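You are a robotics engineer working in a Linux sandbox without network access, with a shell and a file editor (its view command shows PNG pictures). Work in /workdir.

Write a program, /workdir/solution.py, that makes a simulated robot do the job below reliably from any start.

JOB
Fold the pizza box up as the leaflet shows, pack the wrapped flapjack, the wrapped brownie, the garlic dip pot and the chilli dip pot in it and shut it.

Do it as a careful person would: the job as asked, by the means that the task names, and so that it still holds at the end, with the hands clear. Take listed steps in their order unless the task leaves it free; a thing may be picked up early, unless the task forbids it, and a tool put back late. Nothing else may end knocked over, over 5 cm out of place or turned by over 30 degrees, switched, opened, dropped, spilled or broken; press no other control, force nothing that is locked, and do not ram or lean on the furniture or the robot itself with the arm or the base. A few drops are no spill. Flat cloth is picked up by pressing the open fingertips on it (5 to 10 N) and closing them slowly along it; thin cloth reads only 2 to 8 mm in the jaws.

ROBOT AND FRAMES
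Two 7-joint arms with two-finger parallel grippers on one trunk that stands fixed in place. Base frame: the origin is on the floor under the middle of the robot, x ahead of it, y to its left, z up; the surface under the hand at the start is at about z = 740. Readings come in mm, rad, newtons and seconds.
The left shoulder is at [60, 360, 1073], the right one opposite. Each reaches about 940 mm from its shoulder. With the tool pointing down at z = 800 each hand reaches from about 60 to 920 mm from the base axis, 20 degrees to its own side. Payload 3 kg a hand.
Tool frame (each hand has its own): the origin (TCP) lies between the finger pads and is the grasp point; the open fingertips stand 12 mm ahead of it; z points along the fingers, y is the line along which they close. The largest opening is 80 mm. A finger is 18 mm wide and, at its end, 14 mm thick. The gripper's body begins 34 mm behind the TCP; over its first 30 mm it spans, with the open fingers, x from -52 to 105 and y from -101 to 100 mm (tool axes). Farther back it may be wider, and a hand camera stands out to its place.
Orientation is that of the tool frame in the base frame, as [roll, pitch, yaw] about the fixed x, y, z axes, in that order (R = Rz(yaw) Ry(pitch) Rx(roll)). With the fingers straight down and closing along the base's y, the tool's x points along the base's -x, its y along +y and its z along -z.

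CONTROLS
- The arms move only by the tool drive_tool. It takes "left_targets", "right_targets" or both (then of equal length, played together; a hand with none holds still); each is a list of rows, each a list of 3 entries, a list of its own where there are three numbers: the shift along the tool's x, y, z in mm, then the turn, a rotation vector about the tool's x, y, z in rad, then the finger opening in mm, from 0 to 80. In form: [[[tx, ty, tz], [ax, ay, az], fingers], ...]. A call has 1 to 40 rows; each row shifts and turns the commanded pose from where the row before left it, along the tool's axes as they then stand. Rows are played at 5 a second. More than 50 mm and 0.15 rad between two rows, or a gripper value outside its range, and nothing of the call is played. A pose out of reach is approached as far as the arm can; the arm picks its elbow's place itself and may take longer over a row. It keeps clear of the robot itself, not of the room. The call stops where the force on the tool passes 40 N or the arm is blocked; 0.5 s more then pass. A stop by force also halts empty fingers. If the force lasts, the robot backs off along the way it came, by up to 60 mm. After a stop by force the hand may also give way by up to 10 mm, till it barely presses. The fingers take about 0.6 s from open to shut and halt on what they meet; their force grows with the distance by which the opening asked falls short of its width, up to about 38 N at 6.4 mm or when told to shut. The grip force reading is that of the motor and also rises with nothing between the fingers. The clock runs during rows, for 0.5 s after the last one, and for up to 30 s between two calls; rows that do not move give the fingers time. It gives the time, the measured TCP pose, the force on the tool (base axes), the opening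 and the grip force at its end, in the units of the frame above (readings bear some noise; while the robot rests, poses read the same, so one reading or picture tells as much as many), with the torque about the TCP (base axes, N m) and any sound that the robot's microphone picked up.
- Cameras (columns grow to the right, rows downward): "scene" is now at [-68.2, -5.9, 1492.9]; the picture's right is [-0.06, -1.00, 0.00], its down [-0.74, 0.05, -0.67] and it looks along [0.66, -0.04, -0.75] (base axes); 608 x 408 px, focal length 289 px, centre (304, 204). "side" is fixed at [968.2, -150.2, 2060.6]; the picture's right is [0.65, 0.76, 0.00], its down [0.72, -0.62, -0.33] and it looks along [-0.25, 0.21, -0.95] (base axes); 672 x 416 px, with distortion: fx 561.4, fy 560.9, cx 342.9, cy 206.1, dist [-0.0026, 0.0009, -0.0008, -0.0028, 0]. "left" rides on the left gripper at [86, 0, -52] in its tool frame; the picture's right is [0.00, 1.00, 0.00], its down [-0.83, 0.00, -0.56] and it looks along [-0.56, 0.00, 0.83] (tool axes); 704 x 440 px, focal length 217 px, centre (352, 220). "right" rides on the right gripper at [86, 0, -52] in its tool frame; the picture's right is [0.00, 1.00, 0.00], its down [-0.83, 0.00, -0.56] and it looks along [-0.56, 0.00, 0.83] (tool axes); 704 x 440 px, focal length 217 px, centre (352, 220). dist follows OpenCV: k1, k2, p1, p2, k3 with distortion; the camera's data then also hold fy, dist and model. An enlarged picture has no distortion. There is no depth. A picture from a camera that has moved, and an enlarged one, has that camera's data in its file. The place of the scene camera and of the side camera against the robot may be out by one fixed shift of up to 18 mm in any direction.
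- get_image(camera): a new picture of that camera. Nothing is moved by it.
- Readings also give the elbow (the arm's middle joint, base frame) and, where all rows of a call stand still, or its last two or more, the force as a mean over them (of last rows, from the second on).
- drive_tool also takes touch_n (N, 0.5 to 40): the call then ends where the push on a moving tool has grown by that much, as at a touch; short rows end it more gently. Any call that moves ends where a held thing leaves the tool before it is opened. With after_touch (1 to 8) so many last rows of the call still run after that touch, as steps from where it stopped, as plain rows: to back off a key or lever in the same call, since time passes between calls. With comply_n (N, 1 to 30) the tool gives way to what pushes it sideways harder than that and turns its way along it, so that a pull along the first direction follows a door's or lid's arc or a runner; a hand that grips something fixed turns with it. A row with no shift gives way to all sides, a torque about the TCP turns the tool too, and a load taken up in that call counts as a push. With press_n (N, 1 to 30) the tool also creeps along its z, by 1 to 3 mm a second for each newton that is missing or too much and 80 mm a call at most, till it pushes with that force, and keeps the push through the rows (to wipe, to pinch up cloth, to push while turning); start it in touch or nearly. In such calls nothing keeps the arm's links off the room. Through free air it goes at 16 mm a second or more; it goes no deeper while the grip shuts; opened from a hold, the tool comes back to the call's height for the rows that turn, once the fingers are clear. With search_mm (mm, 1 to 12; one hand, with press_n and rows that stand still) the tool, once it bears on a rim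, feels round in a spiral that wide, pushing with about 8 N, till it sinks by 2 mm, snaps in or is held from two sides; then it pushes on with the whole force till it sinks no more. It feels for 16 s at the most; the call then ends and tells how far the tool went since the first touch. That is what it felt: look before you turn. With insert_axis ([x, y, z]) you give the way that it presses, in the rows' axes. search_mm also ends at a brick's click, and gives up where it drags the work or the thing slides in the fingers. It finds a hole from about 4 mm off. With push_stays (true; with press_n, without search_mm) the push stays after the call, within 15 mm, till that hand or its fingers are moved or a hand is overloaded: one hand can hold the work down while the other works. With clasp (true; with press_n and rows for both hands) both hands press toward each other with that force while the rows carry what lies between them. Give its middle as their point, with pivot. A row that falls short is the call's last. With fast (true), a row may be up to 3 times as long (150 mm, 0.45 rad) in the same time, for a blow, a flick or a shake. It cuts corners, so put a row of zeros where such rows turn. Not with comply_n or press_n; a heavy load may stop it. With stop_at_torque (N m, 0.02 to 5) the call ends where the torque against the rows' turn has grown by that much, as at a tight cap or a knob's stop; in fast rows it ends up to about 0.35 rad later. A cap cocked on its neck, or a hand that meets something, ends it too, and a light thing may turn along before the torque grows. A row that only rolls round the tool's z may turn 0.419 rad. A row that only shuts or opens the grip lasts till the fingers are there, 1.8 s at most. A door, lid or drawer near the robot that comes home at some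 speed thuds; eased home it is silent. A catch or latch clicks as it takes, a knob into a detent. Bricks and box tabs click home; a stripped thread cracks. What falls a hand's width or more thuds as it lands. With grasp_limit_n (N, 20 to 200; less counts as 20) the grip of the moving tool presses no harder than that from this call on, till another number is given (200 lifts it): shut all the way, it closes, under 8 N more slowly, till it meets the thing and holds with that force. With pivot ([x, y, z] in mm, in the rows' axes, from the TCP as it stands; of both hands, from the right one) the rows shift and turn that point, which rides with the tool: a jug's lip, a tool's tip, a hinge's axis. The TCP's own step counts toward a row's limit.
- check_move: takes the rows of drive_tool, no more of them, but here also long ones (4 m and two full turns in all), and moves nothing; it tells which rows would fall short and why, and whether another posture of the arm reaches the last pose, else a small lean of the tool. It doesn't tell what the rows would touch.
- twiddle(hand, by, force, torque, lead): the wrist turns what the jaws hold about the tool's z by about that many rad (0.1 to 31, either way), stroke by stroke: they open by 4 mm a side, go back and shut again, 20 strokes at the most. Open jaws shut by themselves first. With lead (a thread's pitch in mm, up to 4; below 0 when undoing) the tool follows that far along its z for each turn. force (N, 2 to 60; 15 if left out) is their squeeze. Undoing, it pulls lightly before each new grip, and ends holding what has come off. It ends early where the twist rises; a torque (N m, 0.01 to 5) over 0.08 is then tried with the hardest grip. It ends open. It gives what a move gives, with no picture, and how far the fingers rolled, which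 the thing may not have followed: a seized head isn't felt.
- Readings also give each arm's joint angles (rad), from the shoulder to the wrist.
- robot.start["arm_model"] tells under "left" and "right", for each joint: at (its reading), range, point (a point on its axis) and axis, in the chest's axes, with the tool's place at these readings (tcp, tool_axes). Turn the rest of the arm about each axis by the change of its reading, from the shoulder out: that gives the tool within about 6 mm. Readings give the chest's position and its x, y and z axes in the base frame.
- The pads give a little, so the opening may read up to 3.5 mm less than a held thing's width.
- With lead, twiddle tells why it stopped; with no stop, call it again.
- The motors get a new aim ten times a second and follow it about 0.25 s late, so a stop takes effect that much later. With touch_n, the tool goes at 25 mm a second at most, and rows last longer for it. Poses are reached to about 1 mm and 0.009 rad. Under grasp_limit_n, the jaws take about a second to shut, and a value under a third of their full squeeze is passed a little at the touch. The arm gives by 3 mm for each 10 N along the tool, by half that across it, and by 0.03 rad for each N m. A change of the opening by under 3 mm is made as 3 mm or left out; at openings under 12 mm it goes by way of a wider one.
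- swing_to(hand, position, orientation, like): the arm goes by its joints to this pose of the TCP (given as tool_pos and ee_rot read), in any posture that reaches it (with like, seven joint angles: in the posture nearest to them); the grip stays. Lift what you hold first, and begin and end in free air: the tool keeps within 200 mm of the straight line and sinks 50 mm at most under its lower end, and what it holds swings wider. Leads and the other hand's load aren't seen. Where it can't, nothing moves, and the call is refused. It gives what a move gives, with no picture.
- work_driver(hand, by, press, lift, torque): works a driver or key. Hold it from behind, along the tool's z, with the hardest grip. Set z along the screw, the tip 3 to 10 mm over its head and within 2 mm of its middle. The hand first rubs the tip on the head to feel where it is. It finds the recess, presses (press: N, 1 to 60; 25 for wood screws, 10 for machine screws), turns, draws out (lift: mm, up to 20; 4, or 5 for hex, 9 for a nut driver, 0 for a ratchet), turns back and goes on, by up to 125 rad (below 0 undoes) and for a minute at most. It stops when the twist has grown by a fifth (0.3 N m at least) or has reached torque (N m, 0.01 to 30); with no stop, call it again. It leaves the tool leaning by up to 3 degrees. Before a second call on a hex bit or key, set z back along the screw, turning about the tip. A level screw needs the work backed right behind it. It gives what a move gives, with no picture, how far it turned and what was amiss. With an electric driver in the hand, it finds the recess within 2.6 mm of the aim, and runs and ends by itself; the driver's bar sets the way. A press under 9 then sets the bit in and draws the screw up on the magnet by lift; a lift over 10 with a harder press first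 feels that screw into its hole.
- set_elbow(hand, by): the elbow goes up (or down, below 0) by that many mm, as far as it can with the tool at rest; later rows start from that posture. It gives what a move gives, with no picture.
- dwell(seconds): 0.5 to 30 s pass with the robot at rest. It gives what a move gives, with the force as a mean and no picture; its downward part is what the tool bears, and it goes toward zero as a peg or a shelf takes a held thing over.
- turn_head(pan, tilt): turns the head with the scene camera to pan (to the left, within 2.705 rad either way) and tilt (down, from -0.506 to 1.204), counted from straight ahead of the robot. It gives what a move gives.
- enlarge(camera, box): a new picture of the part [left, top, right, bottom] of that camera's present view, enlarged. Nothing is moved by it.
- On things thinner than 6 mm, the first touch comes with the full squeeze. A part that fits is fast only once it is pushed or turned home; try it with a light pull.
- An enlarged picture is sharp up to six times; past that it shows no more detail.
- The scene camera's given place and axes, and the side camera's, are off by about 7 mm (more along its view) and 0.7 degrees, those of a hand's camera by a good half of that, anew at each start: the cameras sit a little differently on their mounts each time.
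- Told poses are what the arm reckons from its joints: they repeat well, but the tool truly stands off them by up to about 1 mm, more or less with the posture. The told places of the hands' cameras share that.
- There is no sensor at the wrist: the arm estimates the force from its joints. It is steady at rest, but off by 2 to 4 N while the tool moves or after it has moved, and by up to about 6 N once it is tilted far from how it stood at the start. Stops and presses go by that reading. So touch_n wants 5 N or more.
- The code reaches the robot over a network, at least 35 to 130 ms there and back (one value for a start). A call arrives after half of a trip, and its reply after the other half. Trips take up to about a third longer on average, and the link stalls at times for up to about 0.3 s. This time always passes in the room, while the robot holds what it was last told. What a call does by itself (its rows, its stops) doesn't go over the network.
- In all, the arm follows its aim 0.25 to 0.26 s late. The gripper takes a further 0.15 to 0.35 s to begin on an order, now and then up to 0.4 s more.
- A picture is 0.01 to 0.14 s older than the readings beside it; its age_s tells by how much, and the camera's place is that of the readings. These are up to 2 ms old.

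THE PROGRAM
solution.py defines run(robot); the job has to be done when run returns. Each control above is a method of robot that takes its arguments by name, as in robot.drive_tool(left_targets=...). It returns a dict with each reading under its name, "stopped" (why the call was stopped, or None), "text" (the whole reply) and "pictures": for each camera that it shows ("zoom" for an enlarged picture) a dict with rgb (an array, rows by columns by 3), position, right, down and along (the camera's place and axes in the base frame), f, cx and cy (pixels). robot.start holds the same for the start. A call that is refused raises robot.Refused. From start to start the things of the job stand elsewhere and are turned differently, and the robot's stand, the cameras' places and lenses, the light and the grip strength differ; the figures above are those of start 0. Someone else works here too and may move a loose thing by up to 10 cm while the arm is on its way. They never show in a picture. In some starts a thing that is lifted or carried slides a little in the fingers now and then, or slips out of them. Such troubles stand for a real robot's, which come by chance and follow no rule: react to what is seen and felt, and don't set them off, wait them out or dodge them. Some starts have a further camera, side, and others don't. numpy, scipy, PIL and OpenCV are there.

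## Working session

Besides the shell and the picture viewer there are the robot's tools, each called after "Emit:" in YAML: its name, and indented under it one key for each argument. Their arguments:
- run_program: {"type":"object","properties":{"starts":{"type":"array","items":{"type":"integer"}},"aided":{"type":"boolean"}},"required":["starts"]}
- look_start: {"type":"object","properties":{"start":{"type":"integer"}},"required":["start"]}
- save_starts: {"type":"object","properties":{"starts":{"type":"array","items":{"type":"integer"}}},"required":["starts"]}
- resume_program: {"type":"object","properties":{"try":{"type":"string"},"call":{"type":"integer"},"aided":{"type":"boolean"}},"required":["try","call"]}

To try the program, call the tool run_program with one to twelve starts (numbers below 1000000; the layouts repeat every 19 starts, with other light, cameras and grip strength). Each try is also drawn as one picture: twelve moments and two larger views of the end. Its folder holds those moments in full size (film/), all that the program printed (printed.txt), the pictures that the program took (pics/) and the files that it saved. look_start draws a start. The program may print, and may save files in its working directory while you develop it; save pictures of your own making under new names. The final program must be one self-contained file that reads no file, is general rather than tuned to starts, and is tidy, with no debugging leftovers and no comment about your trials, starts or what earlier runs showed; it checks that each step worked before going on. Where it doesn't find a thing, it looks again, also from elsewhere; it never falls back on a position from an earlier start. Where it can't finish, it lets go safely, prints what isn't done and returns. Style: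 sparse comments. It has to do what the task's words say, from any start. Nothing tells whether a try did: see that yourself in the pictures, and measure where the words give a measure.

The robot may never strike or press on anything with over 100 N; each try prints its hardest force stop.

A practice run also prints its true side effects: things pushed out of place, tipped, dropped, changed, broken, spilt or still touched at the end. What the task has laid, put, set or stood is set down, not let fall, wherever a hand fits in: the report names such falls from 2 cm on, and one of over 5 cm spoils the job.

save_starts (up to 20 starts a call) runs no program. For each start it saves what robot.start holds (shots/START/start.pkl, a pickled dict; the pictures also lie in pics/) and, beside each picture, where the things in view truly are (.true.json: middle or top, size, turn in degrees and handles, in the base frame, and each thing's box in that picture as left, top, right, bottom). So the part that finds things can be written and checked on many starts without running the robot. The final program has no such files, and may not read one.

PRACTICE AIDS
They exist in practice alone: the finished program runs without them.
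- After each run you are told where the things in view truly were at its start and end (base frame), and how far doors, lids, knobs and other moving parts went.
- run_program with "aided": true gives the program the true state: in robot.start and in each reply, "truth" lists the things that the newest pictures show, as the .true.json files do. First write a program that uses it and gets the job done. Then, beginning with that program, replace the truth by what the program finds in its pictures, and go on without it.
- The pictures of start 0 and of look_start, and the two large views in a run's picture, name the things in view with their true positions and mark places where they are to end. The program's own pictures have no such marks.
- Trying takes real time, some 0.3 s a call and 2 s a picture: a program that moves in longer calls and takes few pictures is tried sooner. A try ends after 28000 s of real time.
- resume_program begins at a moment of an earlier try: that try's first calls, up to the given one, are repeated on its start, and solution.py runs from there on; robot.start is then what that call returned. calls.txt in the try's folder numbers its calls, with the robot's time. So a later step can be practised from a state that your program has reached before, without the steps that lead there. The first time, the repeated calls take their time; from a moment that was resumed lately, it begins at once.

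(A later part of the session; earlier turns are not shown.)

```bash
cd /workdir && cat src/c_sight* src/d_plan*
```

```text
SHOULDER = {'left': vec(60, 360, 1073), 'right': vec(60, -360, 1073)}
BALL = np.array([rot_z(a) @ (cos(b), 0, sin(b)) for a in range(0, 360, 45) for b in (-65, -22, 22, 65)])
CELL = 4
GRID = np.stack(np.meshgrid(np.arange(100, 1000, CELL), np.arange(-500, 900, CELL), [TABLE], indexing='ij'), -1)[:, :, 0]


def grown(mask, by):
    return cv2.dilate(np.uint8(mask), cv2.getStructuringElement(cv2.MORPH_ELLIPSE, (2 * by + 1,) * 2)) > 0


def robot_solids(arms, camera):
    """Rough shapes of the hands and arms, to tell what they hide from a camera."""
    solids = []
    for hand in HANDS:
        tool, half = Frame(*arms.pose(hand)), arms.opening(hand) / 2
        parts = [block((-12, 12), (s * (half - 2), s * (half + 28)), (-36, 14)) for s in (1, -1)]
        parts += [block((-30, 30), (-105, 105), (-107, -33)), block((-55, 50), (-50, 50), (-270, -38))]
        if hand != camera:
            parts.append(block((30, 115), (-22, 22), (-95, -38)))
        joints = tool.point((0, 0, -240)), vec(*arms.reading[hand + '_elbow']), SHOULDER[hand]
        links = [np.vstack([joint + 85 * BALL for joint in joints[i:i + 2]]) for i in (0, 1)]
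        solids += [tool.point(part) for part in parts] + links * (hand != camera)
    return solids


class View:
    """A picture, balanced so that the table is grey, and the place of its camera."""

    def __init__(self, camera, picture, mount, error, white, hiding):
        self.camera, self.mount, self.size = camera, mount, picture['rgb'].shape[:2]
        self.told = Frame(picture['position'], np.column_stack([picture[k] for k in ('right', 'down', 'along')]))
        self.f, self.middle = picture['f'], vec(picture['cx'], picture['cy']) - .5
        self.correct(error)
        self.clear = np.float32(~self.mask(hiding))
        rgb = cv2.GaussianBlur(np.float32(picture['rgb']) + 1, (0, 0), .7)
        self.white = self.table_colour(rgb) if white is None else white
        self.rgb = rgb / np.float32(self.white)
        red, green, blue = cv2.split(self.rgb)
        self.warmth = red - blue
        self.hue = np.dstack([np.log(red / green), np.log(green / blue)])
        self.card = np.float32((np.abs(self.hue - (.18, .3)) < (.12, .17)).all(2) & (green > .2))

    def table_colour(self, rgb):
        spots = self.pixels(GRID[60:180, 75:275].reshape(-1, 3))
        colours = self.read(rgb, spots)[self.read(self.clear, spots) > .9]
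        hues = np.diff(np.log(colours))
        counts, a, b = np.histogram2d(*hues.T, 31, [(-.16, .16), (-.24, .24)])
        i, j = np.unravel_index(cv2.GaussianBlur(counts, (0, 0), 1.5).argmax(), counts.shape)
        return np.median(colours[np.abs(hues - (a[i], b[j])).max(1) < .06], 0)

    def correct(self, error):
        """The error is a shift and a turn in the axes of the camera's mount."""
        self.eye = Frame(self.told.origin + self.mount @ error[:3],
                         turned(self.mount @ np.radians(error[3:])) @ self.told.axes)

    def pixels(self, points):
        p = self.eye.local(points)
        return self.middle + self.f * p[..., :2] / np.maximum(p[..., 2:], 1)

    def read(self, image, pixels):
        """The image's values at these pixels; zero outside it."""
        spots = np.float32(pixels.reshape(-1, pixels.shape[-2], 2).clip(-9, 9999))
        values = cv2.remap(np.float32(image), spots, None, cv2.INTER_LINEAR)
        return values.reshape(pixels.shape[:-1] + image.shape[2:])

    def from_above(self, image, points=GRID):
        return self.read(image, self.pixels(points))

    def mask(self, solids, near=8):
        image = np.zeros(self.size, np.uint8)
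        for p in map(self.eye.local, solids):
            a, b = p[p[:, 2] > near, None], p[p[:, 2] <= near]
            if len(a):
                cuts = a + (b - a) * (a[..., 2:] - near) / (a[..., 2:] - b[:, 2:])
                p = np.vstack([a[:, 0], cuts.reshape(-1, 3)])
                hull = cv2.convexHull(np.int32((self.middle + self.f * p[:, :2] / p[:, 2:]) * 8))
                cv2.fillConvexPoly(image, hull, 1, shift=3)
        return image > 0

    def evidence(self):
        return (2 * self.card - 1) * self.clear


def edge_points(box, eye, shift=(0, 0)):
    """The border points of all panels, on the face that the eye sees, shifted outward and along."""
    points = []
    for name, frame in box.panels.items():
        flat, out = BORDERS[name][:, :2], BORDERS[name][:, 2:]
        flat = flat + shift[0] * out + shift[1] * out[:, ::-1] * (1, -1)
        points.append(frame.point(np.c_[flat, np.full(len(flat), CARD * (frame.local(eye)[2] > 0))]))
    return np.vstack(points)


class Edges:
    """Where a view shows the outline of the box, within `reach` mm of where it is expected."""

    def __init__(self, view, box, reach):
        points, outward, onward = [edge_points(box, view.eye.origin, s) for s in ((0, 0), (1, 0), (0, 1))]
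        spots, scale = view.pixels(points), view.eye.local(points)[:, 2].clip(1) / view.f
        normal = (view.pixels(onward) - spots)[:, ::-1] * (1, -1)
        normal /= norm(normal, axis=1, keepdims=True) + 1e-9
        breadth = ((view.pixels(outward) - spots) * normal).sum(1)
        normal *= np.sign(breadth)[:, None]
        body = view.mask(box.solids())
        line = spots[:, None] + normal[:, None] * np.c_[[-4, 0, 4, 6]]
        self.use = ((view.read(view.clear, line).min(1) > .9) & (view.read(body, line[:, 2:]).max(1) < .1)
                    & (np.abs(breadth) * scale > .15) & (scale * view.f > 30))
        self.view, self.normal, self.scale = view, normal[self.use], scale[self.use]
        self.found, self.seen = spots[self.use], np.zeros(self.use.sum(), bool)
        if self.use.any():
            self.search(np.clip(reach / self.scale, 2, 40))

    def search(self, reach):
        steps = np.arange(-int(reach.max()) - 4, int(reach.max()) + 5)
        line = self.found[:, None] + self.normal[:, None] * steps[:, None]
        warmth, card, clear = [self.view.read(image, line) for image in
                               (self.view.warmth, self.view.card, self.view.clear)]
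        fall = warmth[:, :-2] - warmth[:, 2:]
        off = np.abs(steps[3:-3]) / reach[:, None]
        merit = (fall[:, 2:-2] * (1 - .4 * off) * (off <= 1) * (card[:, :-6] > .5) * (card[:, 6:] < .5)
                 * (clear[:, 6:] > .9))
        rows, best = np.arange(len(line)), merit.argmax(1)
        weights = fall[rows[:, None], best[:, None] + np.arange(1, 4)].clip(1e-6)
        self.found = self.found + self.normal * (steps[best + 3] + weights @ (-1, 0, 1) / weights.sum(1))[:, None]
        self.seen = merit[rows, best] > .04

    def misses(self, box):
        spots = self.view.pixels(edge_points(box, self.view.eye.origin)[self.use])
        return (((spots - self.found) * self.normal).sum(1) * self.scale)[self.seen]


def agreement(views, box):
    """The share of the expected outline that the views show in its place."""
    edges = [Edges(view, box, 5) for view in views]
    return sum((np.abs(e.misses(box)) < np.maximum(2.8, e.scale[e.seen])).sum() for e in edges) / max(
        30, sum(len(e.seen) for e in edges))


def fit(views, box, creases=(), errors=None, leeway=(40, 40, 15), reaches=(16, 10, 6, 4, 3)):
    """Fits the place of the box, the given creases and, if given, the cameras' errors to the views.

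    Returns the box and how uncertain its place is.
    """
    cameras = list(errors or ())
    start = np.hstack([box.place, [box.fold.get(name, 0) for name in creases], *[errors[c] for c in cameras]])
    leeway = np.hstack([leeway, [8] * len(creases),
                        *[np.repeat((15, 1) if camera == 'scene' else (4, .5), 3) for camera in cameras]])

    def build(values):
        for i, camera in enumerate(cameras):
            errors[camera] = values[3 + len(creases):][6 * i:6 * i + 6]
        for view in views if cameras else ():
            view.correct(errors[view.camera])
        return Box(values[:3], {**box.fold, **dict(zip(creases, values[3:]))})

    def misses(values):
        guess = build(values)
        return np.hstack([e.misses(guess) for e in edges])

    values = start
    for reach in reaches:
        guess = build(values)
        edges = [Edges(view, guess, reach) for view in views]
        miss = misses(values)
        slope = np.column_stack([misses(values + nudge) - miss for nudge in np.eye(len(values)) * .02]) / .02
        step = np.zeros(len(values))
        for softness in (reach, reach / 2, reach / 4, reach / 4):
            weight = .25 / (1 + ((miss + slope @ step) / softness) ** 2)
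            stiffness = slope.T * weight @ slope + np.diag(leeway ** -2.)
            step = -np.linalg.solve(stiffness, slope.T * weight @ miss + (values - start) / leeway ** 2)
        values = values + step
    return build(values), np.sqrt(np.diag(np.linalg.inv(stiffness))[:3] @ (1, 1, 2.3 ** 2))


def scan(views, box, crease, angles):
    """The box with the angle at this crease that explains the views best; a tie keeps the expected one."""
    evidence = [view.evidence() for view in views]

    def merit(angle):
        solids = box.bent({crease: angle}).solids()
        shown = sum(e[view.mask(solids)].sum() for view, e in zip(views, evidence))
        return shown - 2 * abs(angle - box.fold.get(crease, 0))
    return box.bent({crease: max(angles, key=merit)})


def search(view, box, yaws):
    """The place on the table where the outline of the box matches a wide view best."""
    half = 100
    shown = cv2.copyMakeBorder(view.from_above(view.evidence()), *[half] * 4, cv2.BORDER_CONSTANT)
    around = GRID[:2 * half + 1, :2 * half + 1] - GRID[half, half] + box.origin
    best = -np.inf
    for yaw in yaws:
        body = view.from_above(view.mask(box.at((*box.origin[:2], yaw)).solids()), around) > .5
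        match = cv2.matchTemplate(shown, np.float32(1.6 * body - .6 * grown(body, 4)), cv2.TM_CCORR)
        if match.max() > best:
            best, place = match.max(), (*GRID.reshape(-1, 3)[match.argmax(), :2], yaw)
    return box.at(place)


class Food(NamedTuple):
    size: tuple
    height: float
    label: tuple
    colour: tuple
    spot: tuple

    @property
    def round(self):
        return self.size[0] == self.size[1]

    def depth(self, size, x, y):
        return size[0] / 2 - np.hypot(x, y) if self.round else np.minimum(size[0] / 2 - abs(x), size[1] / 2 - abs(y))


# top face, height, white label, colour against the table, place in the box
FOOD = {
    'wrapped flapjack': Food((100, 42), 22, (45, 19), (1.38, 1.1, .7), (-39, 30, 90)),
    'wrapped brownie': Food((75, 46), 26, (45, 19), (.62, .47, .41), (39, -31, 90)),
    'garlic dip pot': Food((53, 53), 30, (53, 53), (1.55, 1.55, 1.55), (-36, -51, 63)),
    'chilli dip pot': Food((53, 53), 30, (41, 41), (1.2, .5, .43), (33, 47, 54)),
}
BOARD = 10


def match_food(view, food, guess, span, cell, turns):
    """The frame under the food within `span` of the guess, and how well the view matches it, up to 1."""
    half, steps = (np.add(food.size, 16) / 2 / cell).astype(int), int(span / cell)
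    x, y = np.meshgrid(*[np.arange(-n, n + 1) * cell for n in half], indexing='ij')
    label, top = food.depth(food.label, x, y), food.depth(food.size, x, y)
    pattern = np.float32(np.clip(label / max(cell, 1.5) + .5, 0, 1) - .2 * ((abs(x) < 17) & (abs(y) < 4)))
    band, window = np.float32((top > 1) & (top < 5)), np.float32(label > -6)
    x, y = np.meshgrid(*[np.arange(-n, n + 1) * cell for n in half + steps], indexing='ij')
    points, best = np.dstack([x, y, np.full(x.shape, food.height)]), (guess, 0)
    for turn in (0,) if food.round else turns:
        frame = guess.sub(0, 0, turn)
        rgb = view.from_above(view.rgb, frame.point(points)) + 1e-3
        off = np.log(cv2.GaussianBlur(rgb, (0, 0), 1.2 / cell) / food.colour)
        tint = np.diff(off) / (.12 + .45 * abs(np.diff(np.log(food.colour))))
        alike = np.float32(np.exp(-(tint ** 4).sum(2) - (off[..., 0] / (.4 if food.label == food.size else .6)) ** 4))
        shape = cv2.matchTemplate(rgb[..., 2], pattern, cv2.TM_CCOEFF_NORMED, mask=window)
        body = cv2.matchTemplate(alike, band / band.sum(), cv2.TM_CCORR)
        score = np.nan_to_num(shape, posinf=0, neginf=0).clip(0, 1) * (body / .6).clip(0, 1)
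        if score.max() > best[1]:
            shift = (np.unravel_index(score.argmax(), score.shape) - vec(steps)) * cell
            best = frame.sub(*shift), score.max()
    return best


def patch(*rectangles):
    """Points round rectangles that are given as (least x, most x, least y, most y)."""
    return np.vstack([border(((a, c), (b, c), (b, d), (a, d)), 12)[:, :2] for a, b, c, d in rectangles])


class Needs(NamedTuple):
    """What some work needs around the box, in the box frame."""
    bare: np.ndarray  # nothing may stand here
    low: np.ndarray  # nothing taller than the food may stand here
    borne: np.ndarray  # this has to lie on the table
    reach: list  # hand, fingertip, rotation
    yaws: tuple = (-180, 0, 180)  # least, best, most


def at_wing(back):
    """The farthest pose of the right hand at a wing, with the back wall at this angle."""
    return 'right', rot_x(back) @ (85, 174, -8) + (0, 96.5, 0), rot_x(back) @ down(270, 15, 0)


LID_FLAT = (-119, 119, 135, 349)
FOR_SIDES = Needs(
    patch((-131, 131, -145, 140), (-93, 93, -183, 0), LID_FLAT, (-178, 178, -190, -55)),
    patch((-245, 245, -210, -10), (-225, 225, 0, 70)),
    patch((-178, 178, -190, 135)),
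    [('right', (-25, -72, 3), down(180, 18)), ('right', (-143, -112, 0), down(190)),
     ('right', (-65, -115, 16), down(190, 20, 180))],
    (60, 85, 135))
FOR_WALLS = Needs(
    patch((-138, 138, -150, 150), (-93, 93, -183, 0), LID_FLAT, (-45, 5, -215, 0)),
    patch((-230, 230, -190, 190), (-120, 80, -300, 0)),
    patch((-95, 95, -215, 135)),
    [('right', (0, -55, 3), down(270, 12)), ('right', (130, -130, 16), down(270, 10)),
     ('right', (67, -69, 16), down(270, 10)), ('right', (-49, -80, 45), down(180)),
     ('left', (-135, 125, 65), down(90, 10)), ('left', (-67, 69, 65), down(90, 10))],
    (-15, 15, 45))
FOR_LID = Needs(
    patch((-110, 110, -115, 135), LID_FLAT, (-55, 30, 135, 425)),
    patch((-200, 110, -290, 0)),
    patch((-95, 95, -100, 140)),
    [at_wing(46), ('right', (33, 47, 9), down(234)), ('left', (0, 270, 190), rot_x(-42) @ down(180))],
    (-10, 5, 45))


def placed(points, places):
    """The points of the box frame as they lie for each of the places."""
    x, y, yaw = places.T[..., None]
    return x + cos(yaw) * points[:, 0] - sin(yaw) * points[:, 1], y + sin(yaw) * points[:, 0] + cos(yaw) * points[:, 1]


def spare_reach(hand, tip, rotation, places):
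    """How much of the arm's length is to spare at this pose, for each place of the box."""
    wrist = tip - 219 * rotation[:, 2]
    x, y = placed(np.array([wrist, tip]), places)
    arm = np.c_[x[:, 0], y[:, 0], np.full(len(x), TABLE + wrist[2])] - SHOULDER[hand]
    axis = np.c_[np.diff(x), np.diff(y), np.full(len(x), tip[2] - wrist[2])] / 219
    stretch = np.hypot((arm * axis).sum(1), norm(np.cross(arm, axis), axis=1) - 88)
    return np.minimum(712 - stretch, stretch - 260)


class Table:
    """A map of what stands on the table besides the box."""

    def __init__(self):
        self.taken = np.zeros(GRID.shape[:2], bool)
        self.by_food = np.zeros(GRID.shape[:2], bool)

    def update(self, view, box, food):
        shade = [prism(solid[:, :2], TABLE, solid[:, 2].max()) for solid in box.solids()]
        known = ~grown(view.from_above(view.clear * ~view.mask(shade)) < .99, 4)
        light = np.log(view.rgb[..., 1])
        steep = np.hypot(cv2.Sobel(light, -1, 1, 0), cv2.Sobel(light, -1, 0, 1)) / 8
        odd = (np.abs(cv2.GaussianBlur(view.hue, (0, 0), 1)).max(2) > .11) | (light < -1) | (steep > .07)
        self.taken[known] = view.from_above(odd)[known] > .5
        for item in food:
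            self.by_food |= norm(GRID[..., :2] - item.origin[:2], axis=2) < 105
        near = (GRID[..., 0] < 450) & (abs(GRID[..., 1]) < 230)
        self.edge = GRID[(self.taken & near).sum(1) > .7 * near.sum(1).max(), 0, 0].max(initial=200)
        count, parts, sizes, _ = cv2.connectedComponentsWithStats(np.uint8(self.taken & (GRID[..., 0] > self.edge + 30)))
        things = (parts > 0) & (sizes[parts, cv2.CC_STAT_AREA] > 25)
        self.room = [CELL * (cv2.distanceTransform(np.uint8(~m), cv2.DIST_L2, 5)
                             - cv2.distanceTransform(np.uint8(m), cv2.DIST_L2, 5))
                     for m in (things, things & ~self.by_food)]

    def margin(self, needs, places):
        """The least room to spare, for each place of the box."""
        margins = [spare_reach(*pose, places) for pose in needs.reach]
        for points, room in zip((needs.bare, needs.low), self.room):
            cells = [((v - v0) / CELL).round().astype(int).clip(0, n - 1)
                     for v, v0, n in zip(placed(points, places), GRID[0, 0], room.shape)]
            margins.append(room[tuple(cells)].min(1))
        least, _, most = needs.yaws
        return np.min([*margins, placed(needs.bare, places)[0].min(1) - 180,
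                       placed(needs.borne, places)[0].min(1) - self.edge,
                       20 + 4 * np.minimum(places[:, 2] - least, most - places[:, 2])], 0)

    def better_place(self, needs, box):
        """Where the box should go for this work; None if it may stay."""
        least, best, most = needs.yaws
        places = np.mgrid[400:700:10, 0:380:10, least:most + 1:5].reshape(3, -1).T
        margin, here = self.margin(needs, places), self.margin(needs, box.place[None])[0]
        if here > min(10, margin.max() - 6):
            return None
        effort = norm(places[:, :2] - box.place[:2], axis=1) / 40 + abs(places[:, 2] - best) / 5
        goal = places[np.argmax(np.minimum(margin, 35) - effort)]
        return goal if (abs(goal - box.place) > (8, 8, 3)).any() else None

    def route(self, box, goal, reach=()):
        """Places that lead the box to the goal past the other things."""
        outline = np.vstack([box.local(frame.point(np.c_[BORDERS[name][::3, :2], BORDERS[name][::3, 0] * 0]))
                             for name, frame in box.panels.items()])[:, :2]
        share = np.linspace(0, 1, 13)[:, None]
        bows = np.mgrid[-120:121:20, -120:121:20, :1].reshape(3, -1).T
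        routes = box.place + share * (*(goal - box.place)[:2], wrap(goal[2] - box.yaw)) + \
            4 * share * (1 - share) * bows[:, None]
        margin = self.margin(Needs(outline, outline[:1], FOR_LID.borne, reach, (-999, 0, 999)), routes.reshape(-1, 3))
        cost = (np.clip(25 - margin, 0, None) ** 2).reshape(len(bows), -1).sum(1) + norm(bows, axis=1)
        return routes[cost.argmin()]

    def press_points(self, route):
        """Two fingertip poses with which the hands can slide the flat blank along the route."""
        spots = [(x, y, 10) for x in (-70, -35, 0, 35, 70) for y in range(-165, 300, 30)]
        spots = vec(*spots, *[(x, y, 10) for x in (-110, 110) for y in range(-75, 76, 30)])
        x, y = placed(spots, route)
        left, right = [np.minimum([spare_reach(hand, spot, down(0), route).min() for spot in spots],
                                  x.min(0) - self.edge - 30) for hand in HANDS]
        dx, dy = x[:, :, None] - x[:, None], y[:, :, None] - y[:, None]
        heading = np.degrees(np.arctan2(dy, dx))
        merit = np.min(np.broadcast_arrays(left[:, None], right, np.hypot(dx, dy)[0] - 205,
                                           3 * (heading.min(0) - 40), 3 * (155 - heading.max(0))), 0)
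        i, j = np.unravel_index(merit.argmax(), merit.shape)
        heading = heading[0, i, j] - route[0, 2]
        return {'left': (spots[i], down(heading)), 'right': (spots[j], down(heading + 180))}
```

```bash
cd /workdir && cat src/e_bench*
```

```text
class Bench:
    """Keeps track of the box and the food, and brings the box to where the hands can work on it."""

    def __init__(self, robot):
        self.robot, self.arms, self.table = robot, Arms(robot), Table()
        self.errors = {camera: np.zeros(6) for camera in ('scene', *HANDS)}
        self.whites, self.food = {}, {}
        self.box = Box((550, 150, 0), {})

    def view(self, camera, part=None):
        reply = self.robot.get_image(camera=camera) if part is None else self.robot.enlarge(camera=camera, box=part)
        view = View(camera, reply['pictures'][camera if part is None else 'zoom'],
                    self.arms.pose(camera)[1] if camera in HANDS else np.eye(3),
                    self.errors[camera], self.whites.get(camera), robot_solids(self.arms, camera))
        self.whites[camera] = view.white
        return view

    def clear_height(self):
        return max(75, max(solid[:, 2].max() for solid in self.box.solids()) - TABLE + 35)

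    def overhead(self, x, y, turn=90):
        """Poses high over this point from which both hand cameras see the table."""
        return {'left': ROOM((x, y + 140, 250), down(180 - turn)), 'right': ROOM((x, y - 140, 250), down(180 + turn))}

    def parked(self, hand):
        y = self.box.origin[1]
        return ROOM((430, y + 380, 250), down(150)) if hand == 'left' else ROOM((430, y - 400, 230), down(270))

    def calibrate(self):
        """Finds the flat blank and, from it, how the cameras sit on their mounts."""
        self.robot.turn_head(pan=.15, tilt=.85)
        for shift in (0, 50, -50):
            views = []
            for x, turn in ((480, 0), (600, 175), (540, 90)):
                self.arms.travel(self.overhead(x, 140 + shift, turn), 200)
                views += [self.view(hand) for hand in HANDS]
            self.scene = self.view('scene')
            self.errors = {camera: np.zeros(6) for camera in self.errors}
            box, _ = fit([self.scene], search(self.scene, self.box, range(-180, 180, 4)))
            self.box, _ = fit(views + [self.scene], box, errors=self.errors, reaches=(45, 30, 20, 12, 6, 4, 3))
            if min(agreement([view], self.box) for view in views) > .7:
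                return
        raise Lost('the flat box')

    def measure(self, views, box, creases):
        """Fits the box to the views; if that is poor, starts again from other angles at the creases."""
        best = box, 0
        for guess in [box] + [box.bent({crease: angle}) for crease in creases for angle in (90, 0, 45)]:
            guess, _ = fit(views, guess)
            for crease in creases:
                guess = scan(views, guess, crease, range(-60 if 'ear' in crease[0] else 0, 131, 4))
            guess, doubt = fit(views, guess, list(guess.fold), reaches=(10, 6, 4, 3))
            best = max(best, (guess, agreement(views, guess) * (doubt < 2)), key=lambda found: found[1])
            if best[1] > .9:
                break
        return best

    def survey(self, *creases):
        """Finds the box from above and measures these creases."""
        for shift, least in ((0, .85), (0, .85), (60, .78), (-60, .7)):
            x, y = np.clip(self.box.origin[:2], (500, 40), (570, 260))
            self.arms.travel(self.overhead(x, y + shift), self.clear_height())
            for hand in HANDS:
                self.arms.untwist(hand)
            views, self.scene = [self.view(hand) for hand in HANDS], self.view('scene')
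            found = self.measure(views, self.box, creases)
            if found[1] < .9:
                box = search(self.scene, self.box, self.box.yaw + np.arange(-60, 61, 4))
                found = max(self.measure(views, fit(views + [self.scene], box)[0], creases), found, key=lambda f: f[1])
            self.box = found[0]
            if found[1] > least:
                return self.table.update(self.scene, self.box, self.food.values())
        raise Lost('the box')

    def glance(self, hands):
        """Checks, from where the hands are, that the box has not been moved."""
        views = [self.view(hand) for hand in hands]
        box, _ = fit(views, self.box, list(self.box.fold), leeway=(4, 4, 1.5), reaches=(10, 6, 4, 3))
        if agreement(views, box) < .65 or norm((box.place - self.box.place) * (1, 1, 2)) > 8:
            raise Trouble('the box is not where it was')

    def approach(self, goals):
        """Brings hands over their goals, looks once more and lowers them. An idle hand is parked."""
        idle = {hand: self.parked(hand) for hand in HANDS if hand not in goals}
        self.arms.travel({**idle, **goals}, self.clear_height(), land=False)
        self.glance(goals)
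        self.arms.travel(goals, self.clear_height())

    def pinch(self, hand, goal, least=1.5, most=16):
        self.arms.go({hand: [(*goal[:2], 0)] + STILL * 2})
        if not least < self.arms.opening(hand) < most:
            raise Trouble('the card is not in the jaws')

    def settle(self, needs):
        """Moves the box, if it has to, to a place that suits the work."""
        for _ in range(4):
            goal = self.table.better_place(needs, self.box)
            if goal is None:
                return
            if self.box.fold.get(('side', 1), 0) > 70:
                self.carry(goal)
            else:
                self.slide(goal)
            self.survey()

    def slide(self, goal):
        """Slides the flat blank under a fingertip of each hand."""
        turn = wrap(goal[2] - self.box.yaw)
        route = self.table.route(self.box, goal)[:int(12 * min(1, 85 / max(abs(turn), 1))) + 1]
        poses = self.table.press_points(route)
        self.approach({hand: self.box(*pose, 0) for hand, pose in poses.items()})
        self.arms.press(HANDS, 10)
        held = {hand: (self.box.local(p), self.box.axes.T @ rotation) for hand, (p, rotation) in self.arms.aim.items()}
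        places = np.column_stack([np.interp(np.arange(0, len(route) - .9, 1 / 3), range(len(route)), v) for v in route.T])
        self.arms.go({hand: [Frame.flat(*place)(*held[hand], at=(0, 0, 0)) for place in places] for hand in HANDS})
        self.box = self.box.at(route[-1])

    def carry(self, goal):
        """Slides the box by a wall."""
        tip, rotation = ((0, -93.1, 16), down(180)) if self.box.fold.get('front', 0) > 80 else ((92.5, 0, 16), down(90))
        self.approach({'left': self.box(tip, rotation, 36)})
        self.pinch('left', self.box(tip, rotation))
        route = self.table.route(self.box, goal, [('left', tip, rotation)])
        self.arms.go({'left': [Frame.flat(*place)(tip, rotation) for place in route[1:]]}, step=25)
        self.box = self.box.at(goal)
        self.arms.go({'left': [(None, None, 36)] + STILL})

    def find_food(self, name):
        """Looks for it with the head, then from above with the right hand."""
        corners = self.scene.pixels(block((250, 850), (-420, 380), (TABLE, TABLE)))
        part = np.clip([*corners.min(0), *corners.max(0)], 0, self.scene.size[::-1] * 2).tolist()
        for post in (None, (480, -120), (600, -220), (480, -300), (400, -20), (520, 100)):
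            if post:
                self.arms.travel({'left': self.parked('left'), 'right': ROOM((*post, 270), down(180))}, 240)
            view = self.view('right') if post else self.view('scene', part)
            item, score = match_food(view, FOOD[name], Frame.flat(550, -20, 0, TABLE + BOARD), 400, 2.5,
                                     range(-90, 90, 15))
            if score > .75:
                self.food[name] = item
                return item
        raise Lost('the ' + name)

    def see_food(self, name, guess, heading):
        """Its place near the guess as the right hand sees it, or None. Glare may hide it from one side."""
        food = FOOD[name]
        for aside in (0, 60, -60):
            post = Frame.flat(*guess.origin[:2], heading)((0, aside, 85), down(0), food.size[1] + 14)
            self.arms.travel({'left': self.parked('left'), 'right': post}, 85, land=False)
            view, found = self.view('right'), []
            item, _ = match_food(view, food, guess, 30, 1.5, range(-30, 31, 5))
            sight = item.point((0, 0, food.height)) - view.eye.origin
            for floor in (CARD,) if self.in_box(item) else (BOARD, 0):
                under = item.origin + sight * (TABLE + floor - item.origin[2]) / sight[2]
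                found.append(match_food(view, food, Frame(under, item.axes), 3, .5, range(-4, 5)))
            item, score = max(found, key=lambda match: match[1])
            if score > .78:
                return item

    def in_box(self, item):
        return np.abs(self.box.local(item.origin)[:2]).max() < 85
```

```bash
cd /workdir && cat src/f_job*
```

```text
GRIP_HEIGHT, CARRY_HEIGHT = 6, 55  # of the fingertips, over the food's underside and over the table
FINGERS = np.array([(x * (8.7 + .04 * k), y * (14 + .22 * k), -k) for x in (1, -1) for y in (1, -1) for k in (0, 24)])


def at_edge(hinge, side, angle, radius, lean=0, rise=0):
    """The corner of an open pad on the free edge of a side, as that swings about the hinge's y."""
    tip = radius * cos(angle), 0, radius * sin(angle) + rise
    return hinge(tip, rot_y(lean) @ down(-10 * side), 80, (-8.5, -40 * side, 12))


class Job(Bench):
    def angle(self, crease):
        return self.box.fold.get(crease, 0)

    def expect(self, angles):
        self.box = self.box.bent(angles)

    def ease_side(self, side):
        """One hand holds the side down; the other lifts the rest of the blank by its far edge."""
        arms, holder, worker = self.arms, *HANDS[::side]
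        far = self.angle(('side', -side))
        outward, inward = [self.box.sub(91.5 * side, -72, 90 + turn * side) for turn in (-90, 90)]

        def holding(z):
            return outward((17, 5 * side, z), down(0, 12, 90 * side), 0)

        def arc(angle, depth, rise=0):
            return at_edge(inward, -side, angle, 183 + 39.3 * cos(far) - depth, angle / 4, rise)
        self.approach({holder: holding(11), worker: arc(0, -12, 12)})
        arms.press([holder], 18)
        depth = 6 if far > 5 else 10
        arms.go({worker: [arc(0, -6, 4), arc(0, -5, -1), arc(0, depth, -1)]}, step=5)
        if far <= 5:
            depth = arms.bear(worker, partial(arc, 1), depth, 15)
        top = 35 if far > 5 else 33
        arms.go({worker: [arc(a, depth) for a in (2, 3.5, *np.linspace(5, top, 12))]})
        arms.wait(3)
        arms.go({worker: [arc(a, depth) for a in (29, 24, 19, 15, 11, 8)] + [arc(7, 0), arc(7, -12)]}, step=15)
        arms.go({holder: [holding(16)]}, step=3)
        self.expect({('side', side): 10})

    def raise_side(self, side):
        """One hand holds the base; the other bends the side well over, so that it springs back upright."""
        arms, worker, holder = self.arms, *HANDS[::side]
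        start, hinge = min(self.angle(('side', side)), 90), self.box.sub(91.5 * side, -72, 90 - 90 * side)

        def beside(depth, above=0):
            return at_edge(hinge, side, 0, 39.3 * cos(start) - depth, 0, max(1.5, 39.3 * sin(start) - 6) + above)

        def arc(angle, depth=0):
            radius, lean, rise = [np.interp(angle, (18, 26, 34, 43, 52, 62), values) for values in (
                (39 - depth, 39 - depth, 39 - depth, 37 - depth / 2, 35, 32.3),
                (0, 2, 6, 11, 16, 20), (-5, -6, -6, -6, -6, 0))]
            return at_edge(hinge, side, angle, radius, lean, rise)
        self.approach({holder: hinge((-116, 0, 11), down(180, 18), 0), worker: beside(-12, 10)})
        arms.press([holder], 18)
        arms.go({worker: [beside(-6)]}, step=5)
        depth = arms.bear(worker, beside, 6, 12) if start < 20 else 4
        arms.go({worker: [arc(a, depth) for a in (18, 26, 34, 43, 52, *np.linspace(62, 148, 8)) if a > start + 3]})
        for top in range(152, 173, 4):
            arms.go({worker: [arc(top)] + STILL * 2})
            if arms.load(worker) > 19:
                break
        arms.wait(4)
        arms.go({worker: [arc(a) for a in np.linspace(top - 15, 65, 4)] + [at_edge(hinge, side, 46, 54, 20)]})
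        self.expect({('side', side): 90, ('front ear', side): -28, ('back ear', side): -28})

    def fold_ears(self, ear):
        arms, end = self.arms, 1 if ear == 'back ear' else -1
        worker, holder = HANDS[::end]
        starts = {side: min(-25, self.angle((ear, side))) for side in (1, -1) if self.angle((ear, side)) < 65}
        first = max(starts)

        def pushing(side, angle, gap=0):
            turn = end * side
            rotation = down(90 * turn, 10)
            along, out = vec(-sin(angle), turn * cos(angle), 0), vec(cos(angle), turn * sin(angle), 0)
            tip = (6, 0, 16) + 33 * along + (1.4 + gap - (FINGERS @ rotation.T @ out).min()) * out
            return self.box.sub(91.5 * side, 93.3 * end, 90 - 90 * side)(tip, rotation, 0)
        self.approach({holder: self.box((0, -55 * end, 10), down(-90 * end, 12), 0),
                       worker: pushing(first, starts[first], 8)})
        arms.press([holder], 12)
        for side, start in starts.items():
            if side != first:
                arms.travel({worker: pushing(side, start, 8)}, 65)
            arms.go({worker: [pushing(side, a) for a in np.linspace(start + 10, 154, 10)]})
            arms.wait(4)
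            arms.go({worker: [pushing(side, a, gap) for a, gap in ((135, 0), (110, 0), (85, 3))]})
            self.expect({(ear, side): 90})

    def tip_over(self, tip, rotation, crease, angle):
        """Pinches a wall and tips the box over a crease of its base, which bends that crease against the table."""
        def tipped(a, sink=0):
            frame = self.box.hinged(vec(0, crease, CARD / 2), rot_x(-np.sign(crease) * a))
            p, goal, _ = frame(tip, rotation)
            return p - (0, 0, sink), goal, None
        self.approach({'left': self.box(tip, rotation, 36)})
        self.pinch('left', tipped(0))
        angles = np.linspace(0, angle, int(angle / 7) + 2)
        self.arms.go({'left': [tipped(a, 1) for a in angles[1:]]})
        self.arms.wait(3)
        self.arms.go({'left': [tipped(a) for a in angles[-2::-1]] + [(None, None, 36)] + STILL})

    def ease_front(self):
        self.tip_over((92, -30, 14), down(90), -96.5, 32)
        self.expect({'front': 12})

    def hold_base(self, goal):
        self.approach({'left': self.box((30, 62, 11), down(90, 18), 0), 'right': goal})
        self.arms.press(['left'], 18)

    def raise_front(self):
        wide, start = 83.5, self.angle('front')

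        def pushing(x, z):
            return self.box.sub(-20, -96.5, -90)((x, 0, z), down(0, 7), 0, (-8.7, 0, 12))

        def arc(angle, gap=-4):
            return pushing(wide * cos(angle) + gap, max(6, wide * sin(angle) - 16))
        self.hold_base(pushing(wide * cos(start) + 12, 14 + wide * sin(start) / 2))
        self.arms.go({'right': [arc(start, 8), *map(arc, np.linspace(start, 75, 9)), pushing(0, 68)]}, step=8)
        self.arms.wait(2)
        self.arms.go({'right': [pushing(38, 65), pushing(68, 65), pushing(74, 100)]}, step=15)
        self.expect({'front': 46})

    def roll_front(self):
        """The back of one finger stands the wall up and tips it over; the jaws then close on it."""
        arms, start, curled = self.arms, self.angle('front'), self.angle('inner') > 30

        def pad(out, z, opening=50, lean=0):
            return self.box.sub(-49, -96.5, -90)((out, 0, z), down(-90, lean, 0), opening, (0, opening / 2, 12))

        def edge(angle, gap=0):
            return pad(83.5 * cos(angle) + 14 + gap, 83.5 * sin(angle) - 11)
        self.hold_base(pad(-44, 22, 80) if curled else edge(start, 12))
        if curled:
            arms.go({'right': [pad(-77, 22, 80), pad(-45, 22, 48)]}, step=7)
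        else:
            arms.go({'right': [*map(edge, np.linspace(start, 68, 3)), pad(30, 77), pad(15, 81)]}, step=10)
            way = [pad(14 - 41 * sin(a) + 1.4 * cos(a), 40.5 + 41 * cos(a) + 1.4 * sin(a), 50, a / 6)
                   for a in (10, 20, 30, 40, 48, 55)]
            arms.go({'right': way + [pad(-31, 55, 50, 12), pad(-39.5, 40, 50, 12)]}, step=7)
        self.expect({'front': 52, 'top': 55, 'inner': 62})
        for a in (15, 30, 45, 55, 65, 75, 85)[int(curled):]:
            out, lean = -6.8 - 32.5 * cos(a) - 1.4 * sin(a), 12 * max(0, 1 - a / 65)
            z = 40.5 - 32.5 * sin(a) + 1.4 * cos(a) - np.interp(a, (55, 75), (4, 0))
            arms.go({'right': [pad(out, z, (2.5 - out + 3 * (a < 20)) / cos(lean), lean)]}, step=6)
            if arms.load('right') > 28:
                raise Trouble('the wall jams')
        self.latch_tabs()

    def latch_tabs(self):
        """Pinches the double wall and rocks it inward until its tabs click into their slots."""
        arms = self.arms

        def astride(lean, opening, z=21.5):
            return self.box.sub(-49, -96.5, -90)((-3.4, 0, z - lean * .08), down(-90, -lean, 0), opening, (0, 0, 4))
        arms.clicks = 0
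        self.pinch('right', astride(0, 0, 17))
        arms.go({'left': arms.up('left', 60) + [self.box((30, 220, 100), down(90, 18))]})
        for lean in (4, 8, 12, 16, 20):
            arms.go({'right': [astride(lean, 0)] + STILL * 2})
            if arms.clicks > 1:
                self.expect({'front': 89.5, 'top': 80, 'inner': 99})
                break
        arms.go({'right': [astride(lean, 30)] + STILL + [astride(0, 30, 60)]})

    def raise_back(self):
        self.tip_over((0, -93.1, 16), down(180), 96.5, 90)
        self.expect({'back': 32})

    def on_lid(self, x, y, opening, **angles):
        """The left hand in line with the lid's flap, with these angles at the creases."""
        return self.box.bent(angles).panels['flap']((x, y, CARD / 2), rot_x(-90) @ down(180), opening)

    def fold_wing(self, side):
        """The left hand holds the lid up; a finger of the right one pushes the wing over and flat."""
        arms, rest = self.arms, self.angle('back')
        held = next((a for a in (36, 40, 44) if spare_reach(*at_wing(a), self.box.place[None]) > 20), 48)

        def holding(y, opening, back=rest):
            return self.on_lid(50 * side, y, opening, back=back, flap=0)

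        def pad(x, z):
            lid = self.box.bent({'back': held}).panels['lid']
            return lid((side * (86.5 + x), 270, CARD / 2 + z), down(-90, 15, 90 - 90 * side), 80, (0, -40 * side, 12))

        def edge(a, push):
            return pad(31.5 * cos(a) - 2.1 - push * cos(15), 31.5 * sin(a) - 7.7 + push * sin(15))

        def face(a, radius=25):
            return pad(radius * cos(a) + 1.4 * sin(a), radius * sin(a) - 1.4 * cos(a))
        self.approach({'left': holding(385, 50), 'right': pad(50, 70)})
        arms.go({'left': [holding(305, 50)]})
        self.pinch('left', holding(305, 0))
        arms.go({'left': [holding(305, 0, a) for a in np.linspace(rest, held, 5)[1:]]})
        arms.go({'right': [edge(0, -8)]})
        arms.go({'right': [edge(0, 0), edge(0, 3)] + STILL}, step=4)
        arms.go({'right': [edge(a, 3) for a in (4, 8, 16, 24, 24, 34, 46, 58, 70, 70)]
                 + [face(a) for a in (90, 105, 120, 135, 150, 160)]})
        for z in (4, -1, -4, -7, -10):
            arms.go({'right': [pad(-24, z)] + STILL})
            if arms.load('right') > 14:
                break
        arms.wait(1)
        arms.go({'right': [face(160), face(135), face(110), face(85, 27), pad(15, 45), pad(15, 80)]})
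        arms.go({'left': [holding(305, 0, a) for a in np.linspace(held, rest, 5)[1:]]
                 + [(None, None, 50)] + STILL + [holding(385, 50)]})
        self.expect({('wing', side): 98})

    def fold_flap(self):
        """Bends it part of the way only: it has to spring against the front wall to keep the lid shut."""
        arms, start = self.arms, self.angle('flap')
        self.approach({'left': self.on_lid(0, 385, 40)})
        arms.go({'left': [self.on_lid(0, 330.3, 40)]})
        self.pinch('left', self.on_lid(0, 330.3, 0))
        arms.go({'left': [self.on_lid(0, 330.3, 0, flap=a) for a in np.linspace(start, 112, 15)[1:]]})
        arms.wait(4)
        arms.go({'left': [self.on_lid(0, 330.3, 0, flap=a) for a in np.linspace(112, 66, 7)[1:]]
                 + [(None, None, 24)] + STILL + [self.on_lid(0, 380, 24, flap=66)]})
        self.expect({'flap': 64})

    def grip_heading(self, name):
        """Bars are taken across; pots so that the fingers keep clear of the other food and the walls."""
        item, food = self.food[name], FOOD[name]
        if not food.round:
            return 260 + wrap(item.yaw - 260, 180)

        def merit(heading):
            tips = item.point([(x, y * s, 0) for x in (-9, 9) for y in (34, 48) for s in (1, -1)]
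                              @ rot_z(heading - item.yaw).T)
            gaps = [-FOOD[key].depth(FOOD[key].size, *other.local(tips).T[:2]).max()
                    for key, other in self.food.items() if key != name]
            walls = np.abs(np.abs(self.box.local(tips)[:, :2]).max(1) - 91).min() - 3
            return min(14, walls, *gaps) - abs(heading - 250) / 30
        return max(range(170, 351, 5), key=merit)

    def spot(self, name):
        x, y, yaw = FOOD[name].spot
        return Frame(self.box.point((x, y, CARD)), self.box.axes @ rot_z(yaw))

    def lies_packed(self, name):
        item = self.see_food(name, self.spot(name), self.spot(name).yaw + 180)
        if item is not None:
            self.food[name] = item
        return item is not None and norm(item.origin - self.spot(name).origin) < 8

    def pick_up(self, name):
        """Returns the place to which it can be put back."""
        arms, width = self.arms, FOOD[name].size[1]

        def above(z):
            return Frame(self.food[name].origin, np.eye(3))((0, 0, z), down(self.grip_heading(name)), width + 14)
        for _ in range(4):
            item = self.see_food(name, self.food[name], self.grip_heading(name))
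            steady = item is not None and norm((item.origin - self.food[name].origin)[:2]) < 12
            self.food[name] = item or self.find_food(name)
            if steady:
                break
        else:
            raise Trouble('it is not where it was')
        arms.go({'right': [above(70), above(50), above(GRIP_HEIGHT + 5), above(GRIP_HEIGHT)]}, step=15)
        arms.go({'right': [(None, None, 0)] + STILL * 2}, grasp_limit_n=20)
        if not width - 12 < arms.opening('right') < width + 5:
            raise Trouble('it is not in the jaws')
        return Frame(item.origin, rot_z(self.grip_heading(name) - 180))

    def set_down(self, place):
        """Lowers the food until something bears it, and lets go."""
        arms = self.arms

        def at(z):
            return place((0, 0, GRIP_HEIGHT + z), down(180))
        arms.travel({'right': at(0)}, CARRY_HEIGHT, land=False)
        arms.go({'right': [at(13)] + STILL * 2}, step=15)
        free = arms.force('right')[2]
        for z in (8, 4, 0):
            arms.go({'right': [at(z)] + STILL * 2})
            if arms.force('right')[2] - free > 6:
                break
        arms.go({'right': [(None, None, arms.opening('right') + 9)] + STILL * 2})
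        arms.go({'right': [at(40), at(80)]}, step=25, grasp_limit_n=200)

    def pack(self, name):
        arms = self.arms
        home = self.pick_up(name)
        try:
            arms.go({'right': arms.up('right', CARRY_HEIGHT)}, step=15)
            arms.travel({'right': self.spot(name)((0, 0, 0), down(180))}, CARRY_HEIGHT, land=False)
            self.glance(HANDS)
            self.set_down(self.spot(name))
        except Trouble:
            if arms.grip['right'] == 0 and arms.opening('right') > 25:
                self.set_down(home)
            raise
        self.food[name] = self.spot(name)
        if not self.lies_packed(name):
            raise Trouble('it does not lie in its place')

    def count_food(self):
        for name in FOOD:
            if not self.lies_packed(name):
                self.pack(name)

    def lid_pose(self, back, lid, y, lean, opening=0, shift=0):
        """The left hand's forward finger on the outside of the lid, with these angles at the creases."""
        box, outer = self.box, 14 * (90 - lid > lean)
        spot = box.local(box.bent({'back': back, 'lid': lid}).panels['lid'].point((0, y + outer * (opening > 0), 0)))
        return box(spot + (0, shift, 0), down(180, lean, 90), opening, (0, -opening / 2 - outer, 12))

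    def lower_lid(self):
        """The left hand brings the lid down while the right one first holds the box, then tucks the flap in."""
        arms, back, lid = self.arms, self.angle('back'), self.angle('lid')

        def wall(opening):
            return self.box((-91.5, -58, 24), down(270, 18), opening)

        def behind(back, lid, lean, y=305):
            return self.lid_pose(back, lid, y, lean)

        def astride(lid, lean=26, shift=3):
            return self.lid_pose(90, lid, 205.6, lean, 80, shift)

        def tucking(y, z=50):
            return self.box((0, y, z), down(270, 20), 0, (-8.7, 0, 12))
        self.approach({'left': self.lid_pose(back + 3, lid, 400, 30), 'right': wall(20)})
        self.pinch('right', wall(0))
        arms.go({'left': [behind(back - 8, lid, 53, 350), behind(back - 8, lid, 53)]})
        arms.go({'left': [behind(a, lid, np.interp(a, (40, 90), (53, 45))) for a in np.linspace(back, 90, 9)]
                 + [behind(90, a, 45) for a in np.linspace(lid, max(lid, 32), 5)[1:]]})
        lid = max(lid, 32) + 3
        arms.go({'left': [behind(90, lid - 2, 42, 289), behind(90, lid - 1, 38, 254),
                          self.lid_pose(90, lid, 205.6, 34, 40), astride(lid, 32, 0)] + STILL}, step=20)
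        arms.go({'right': [wall(20)] + STILL})
        arms.go({'right': [self.box((-91.5, -72, 70), down(270, 20)), self.box((-60, -190, 80), down(270, 20), 0),
                           tucking(-160, 60)]})
        arms.go({'left': [astride(a, np.interp(a, (35, 60), (32, 26)), np.interp(a, (35, 70), (0, 3)))
                          for a in np.linspace(lid, 77, 8)[1:]] + STILL})
        arms.go({'right': [tucking(-115)]})
        arms.go({'right': [tucking(-82)]}, step=5)
        arms.go({'left': [astride(a) for a in (79, 81, 83, 85)] + STILL})
        arms.go({'right': [tucking(-100), tucking(-120, 75)]}, step=12)
        arms.go({'right': [tucking(-60, 80), tucking(-60, 62)]})
        arms.go({'right': [tucking(-60, 47)]}, step=4)
        arms.go({'left': [astride(65, shift=12), self.box((0, 120, 130), down(180, 25, 90))]})
        arms.wait(3)
        arms.go({'right': [tucking(-60, 58)]}, step=4)
        self.expect({'back': 87, 'lid': 93, 'flap': 86})

    def let_go(self):
        """Opens the jaws a little and draws both hands back along their fingers."""
        arms = self.arms
        with suppress(Trouble):
            arms.go({hand: [(None, None, arms.opening(hand) + 14)] + STILL * 2 for hand in HANDS}, grasp_limit_n=200)
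        back = {hand: [(p - 50 * rotation[:, 2], None, None)] for hand, (p, rotation) in arms.aim.items()}
        try:
            arms.go(back, step=15)
        except Trouble:
            for hand in HANDS:
                with suppress(Trouble):
                    arms.go({hand: back[hand]}, step=15)

    def steps(self):
        """Each step: its name, the room it needs, its action and the angles at which its creases should rest."""
        both = ('first', 1), ('second', -1)
        return [
            *[(f'{name} side eased', FOR_SIDES, partial(self.ease_side, side), {('side', side): (6, 105)})
              for name, side in both],
            *[(f'{name} side up', FOR_SIDES, partial(self.raise_side, side), {('side', side): (78, 105)})
              for name, side in both],
            *[(f'{ear}s in', FOR_WALLS, partial(self.fold_ears, ear), {(ear, 1): (65, 180), (ear, -1): (65, 180)})
              for ear in ('back ear', 'front ear')],
            ('front wall eased', FOR_WALLS, self.ease_front, {'front': (7, 100)}),
            ('front wall up', FOR_WALLS, self.raise_front, {'front': (33, 100)}),
            ('front wall rolled over', FOR_WALLS, self.roll_front, {'front': (80, 100)}),
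            ('back wall up', FOR_LID, self.raise_back, {'back': (24, 100)}),
            *[(f'{name} wing in', FOR_LID, partial(self.fold_wing, side), {('wing', side): (88, 125)})
              for name, side in both],
            ('flap in', FOR_LID, self.fold_flap, {'flap': (50, 100)}),
            *[(f'{name} packed', FOR_LID, partial(self.pack, name), {}) for name in FOOD],
            ('food counted', FOR_LID, self.count_food, {}),
            ('lid shut', FOR_LID, self.lower_lid, {'back': (80, 100), 'lid': (82, 105)}),
        ]

    def carry_out(self, name, needs, action, angles):
        """Tries the step until the cameras show that it has worked."""
        for _ in range(4):
            try:
                self.settle(needs)
                action()
                if not angles:
                    return True
            except Trouble as trouble:
                print(f'{name}: {trouble}')
                self.let_go()
            self.survey(*angles)
            if angles and all(low < self.angle(crease) < high for crease, (low, high) in angles.items()):
                return True
        return False

    def start(self):
        self.calibrate()
        for name in FOOD:
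            self.find_food(name)
        self.survey()


def run(robot):
    job = Job(robot)
    steps = job.steps()
    try:
        job.start()
        while steps and job.carry_out(*steps[0]):
            del steps[0]
    except Lost as thing:
        print(f'Cannot find {thing}.')
    except (Trouble, robot.Refused) as trouble:
        print(f'Stopped: {trouble}')
    if steps:
        job.let_go()
        print('Not done: ' + ', '.join(step[0] for step in steps))
    else:
        print('The box is folded, packed and shut.')
```

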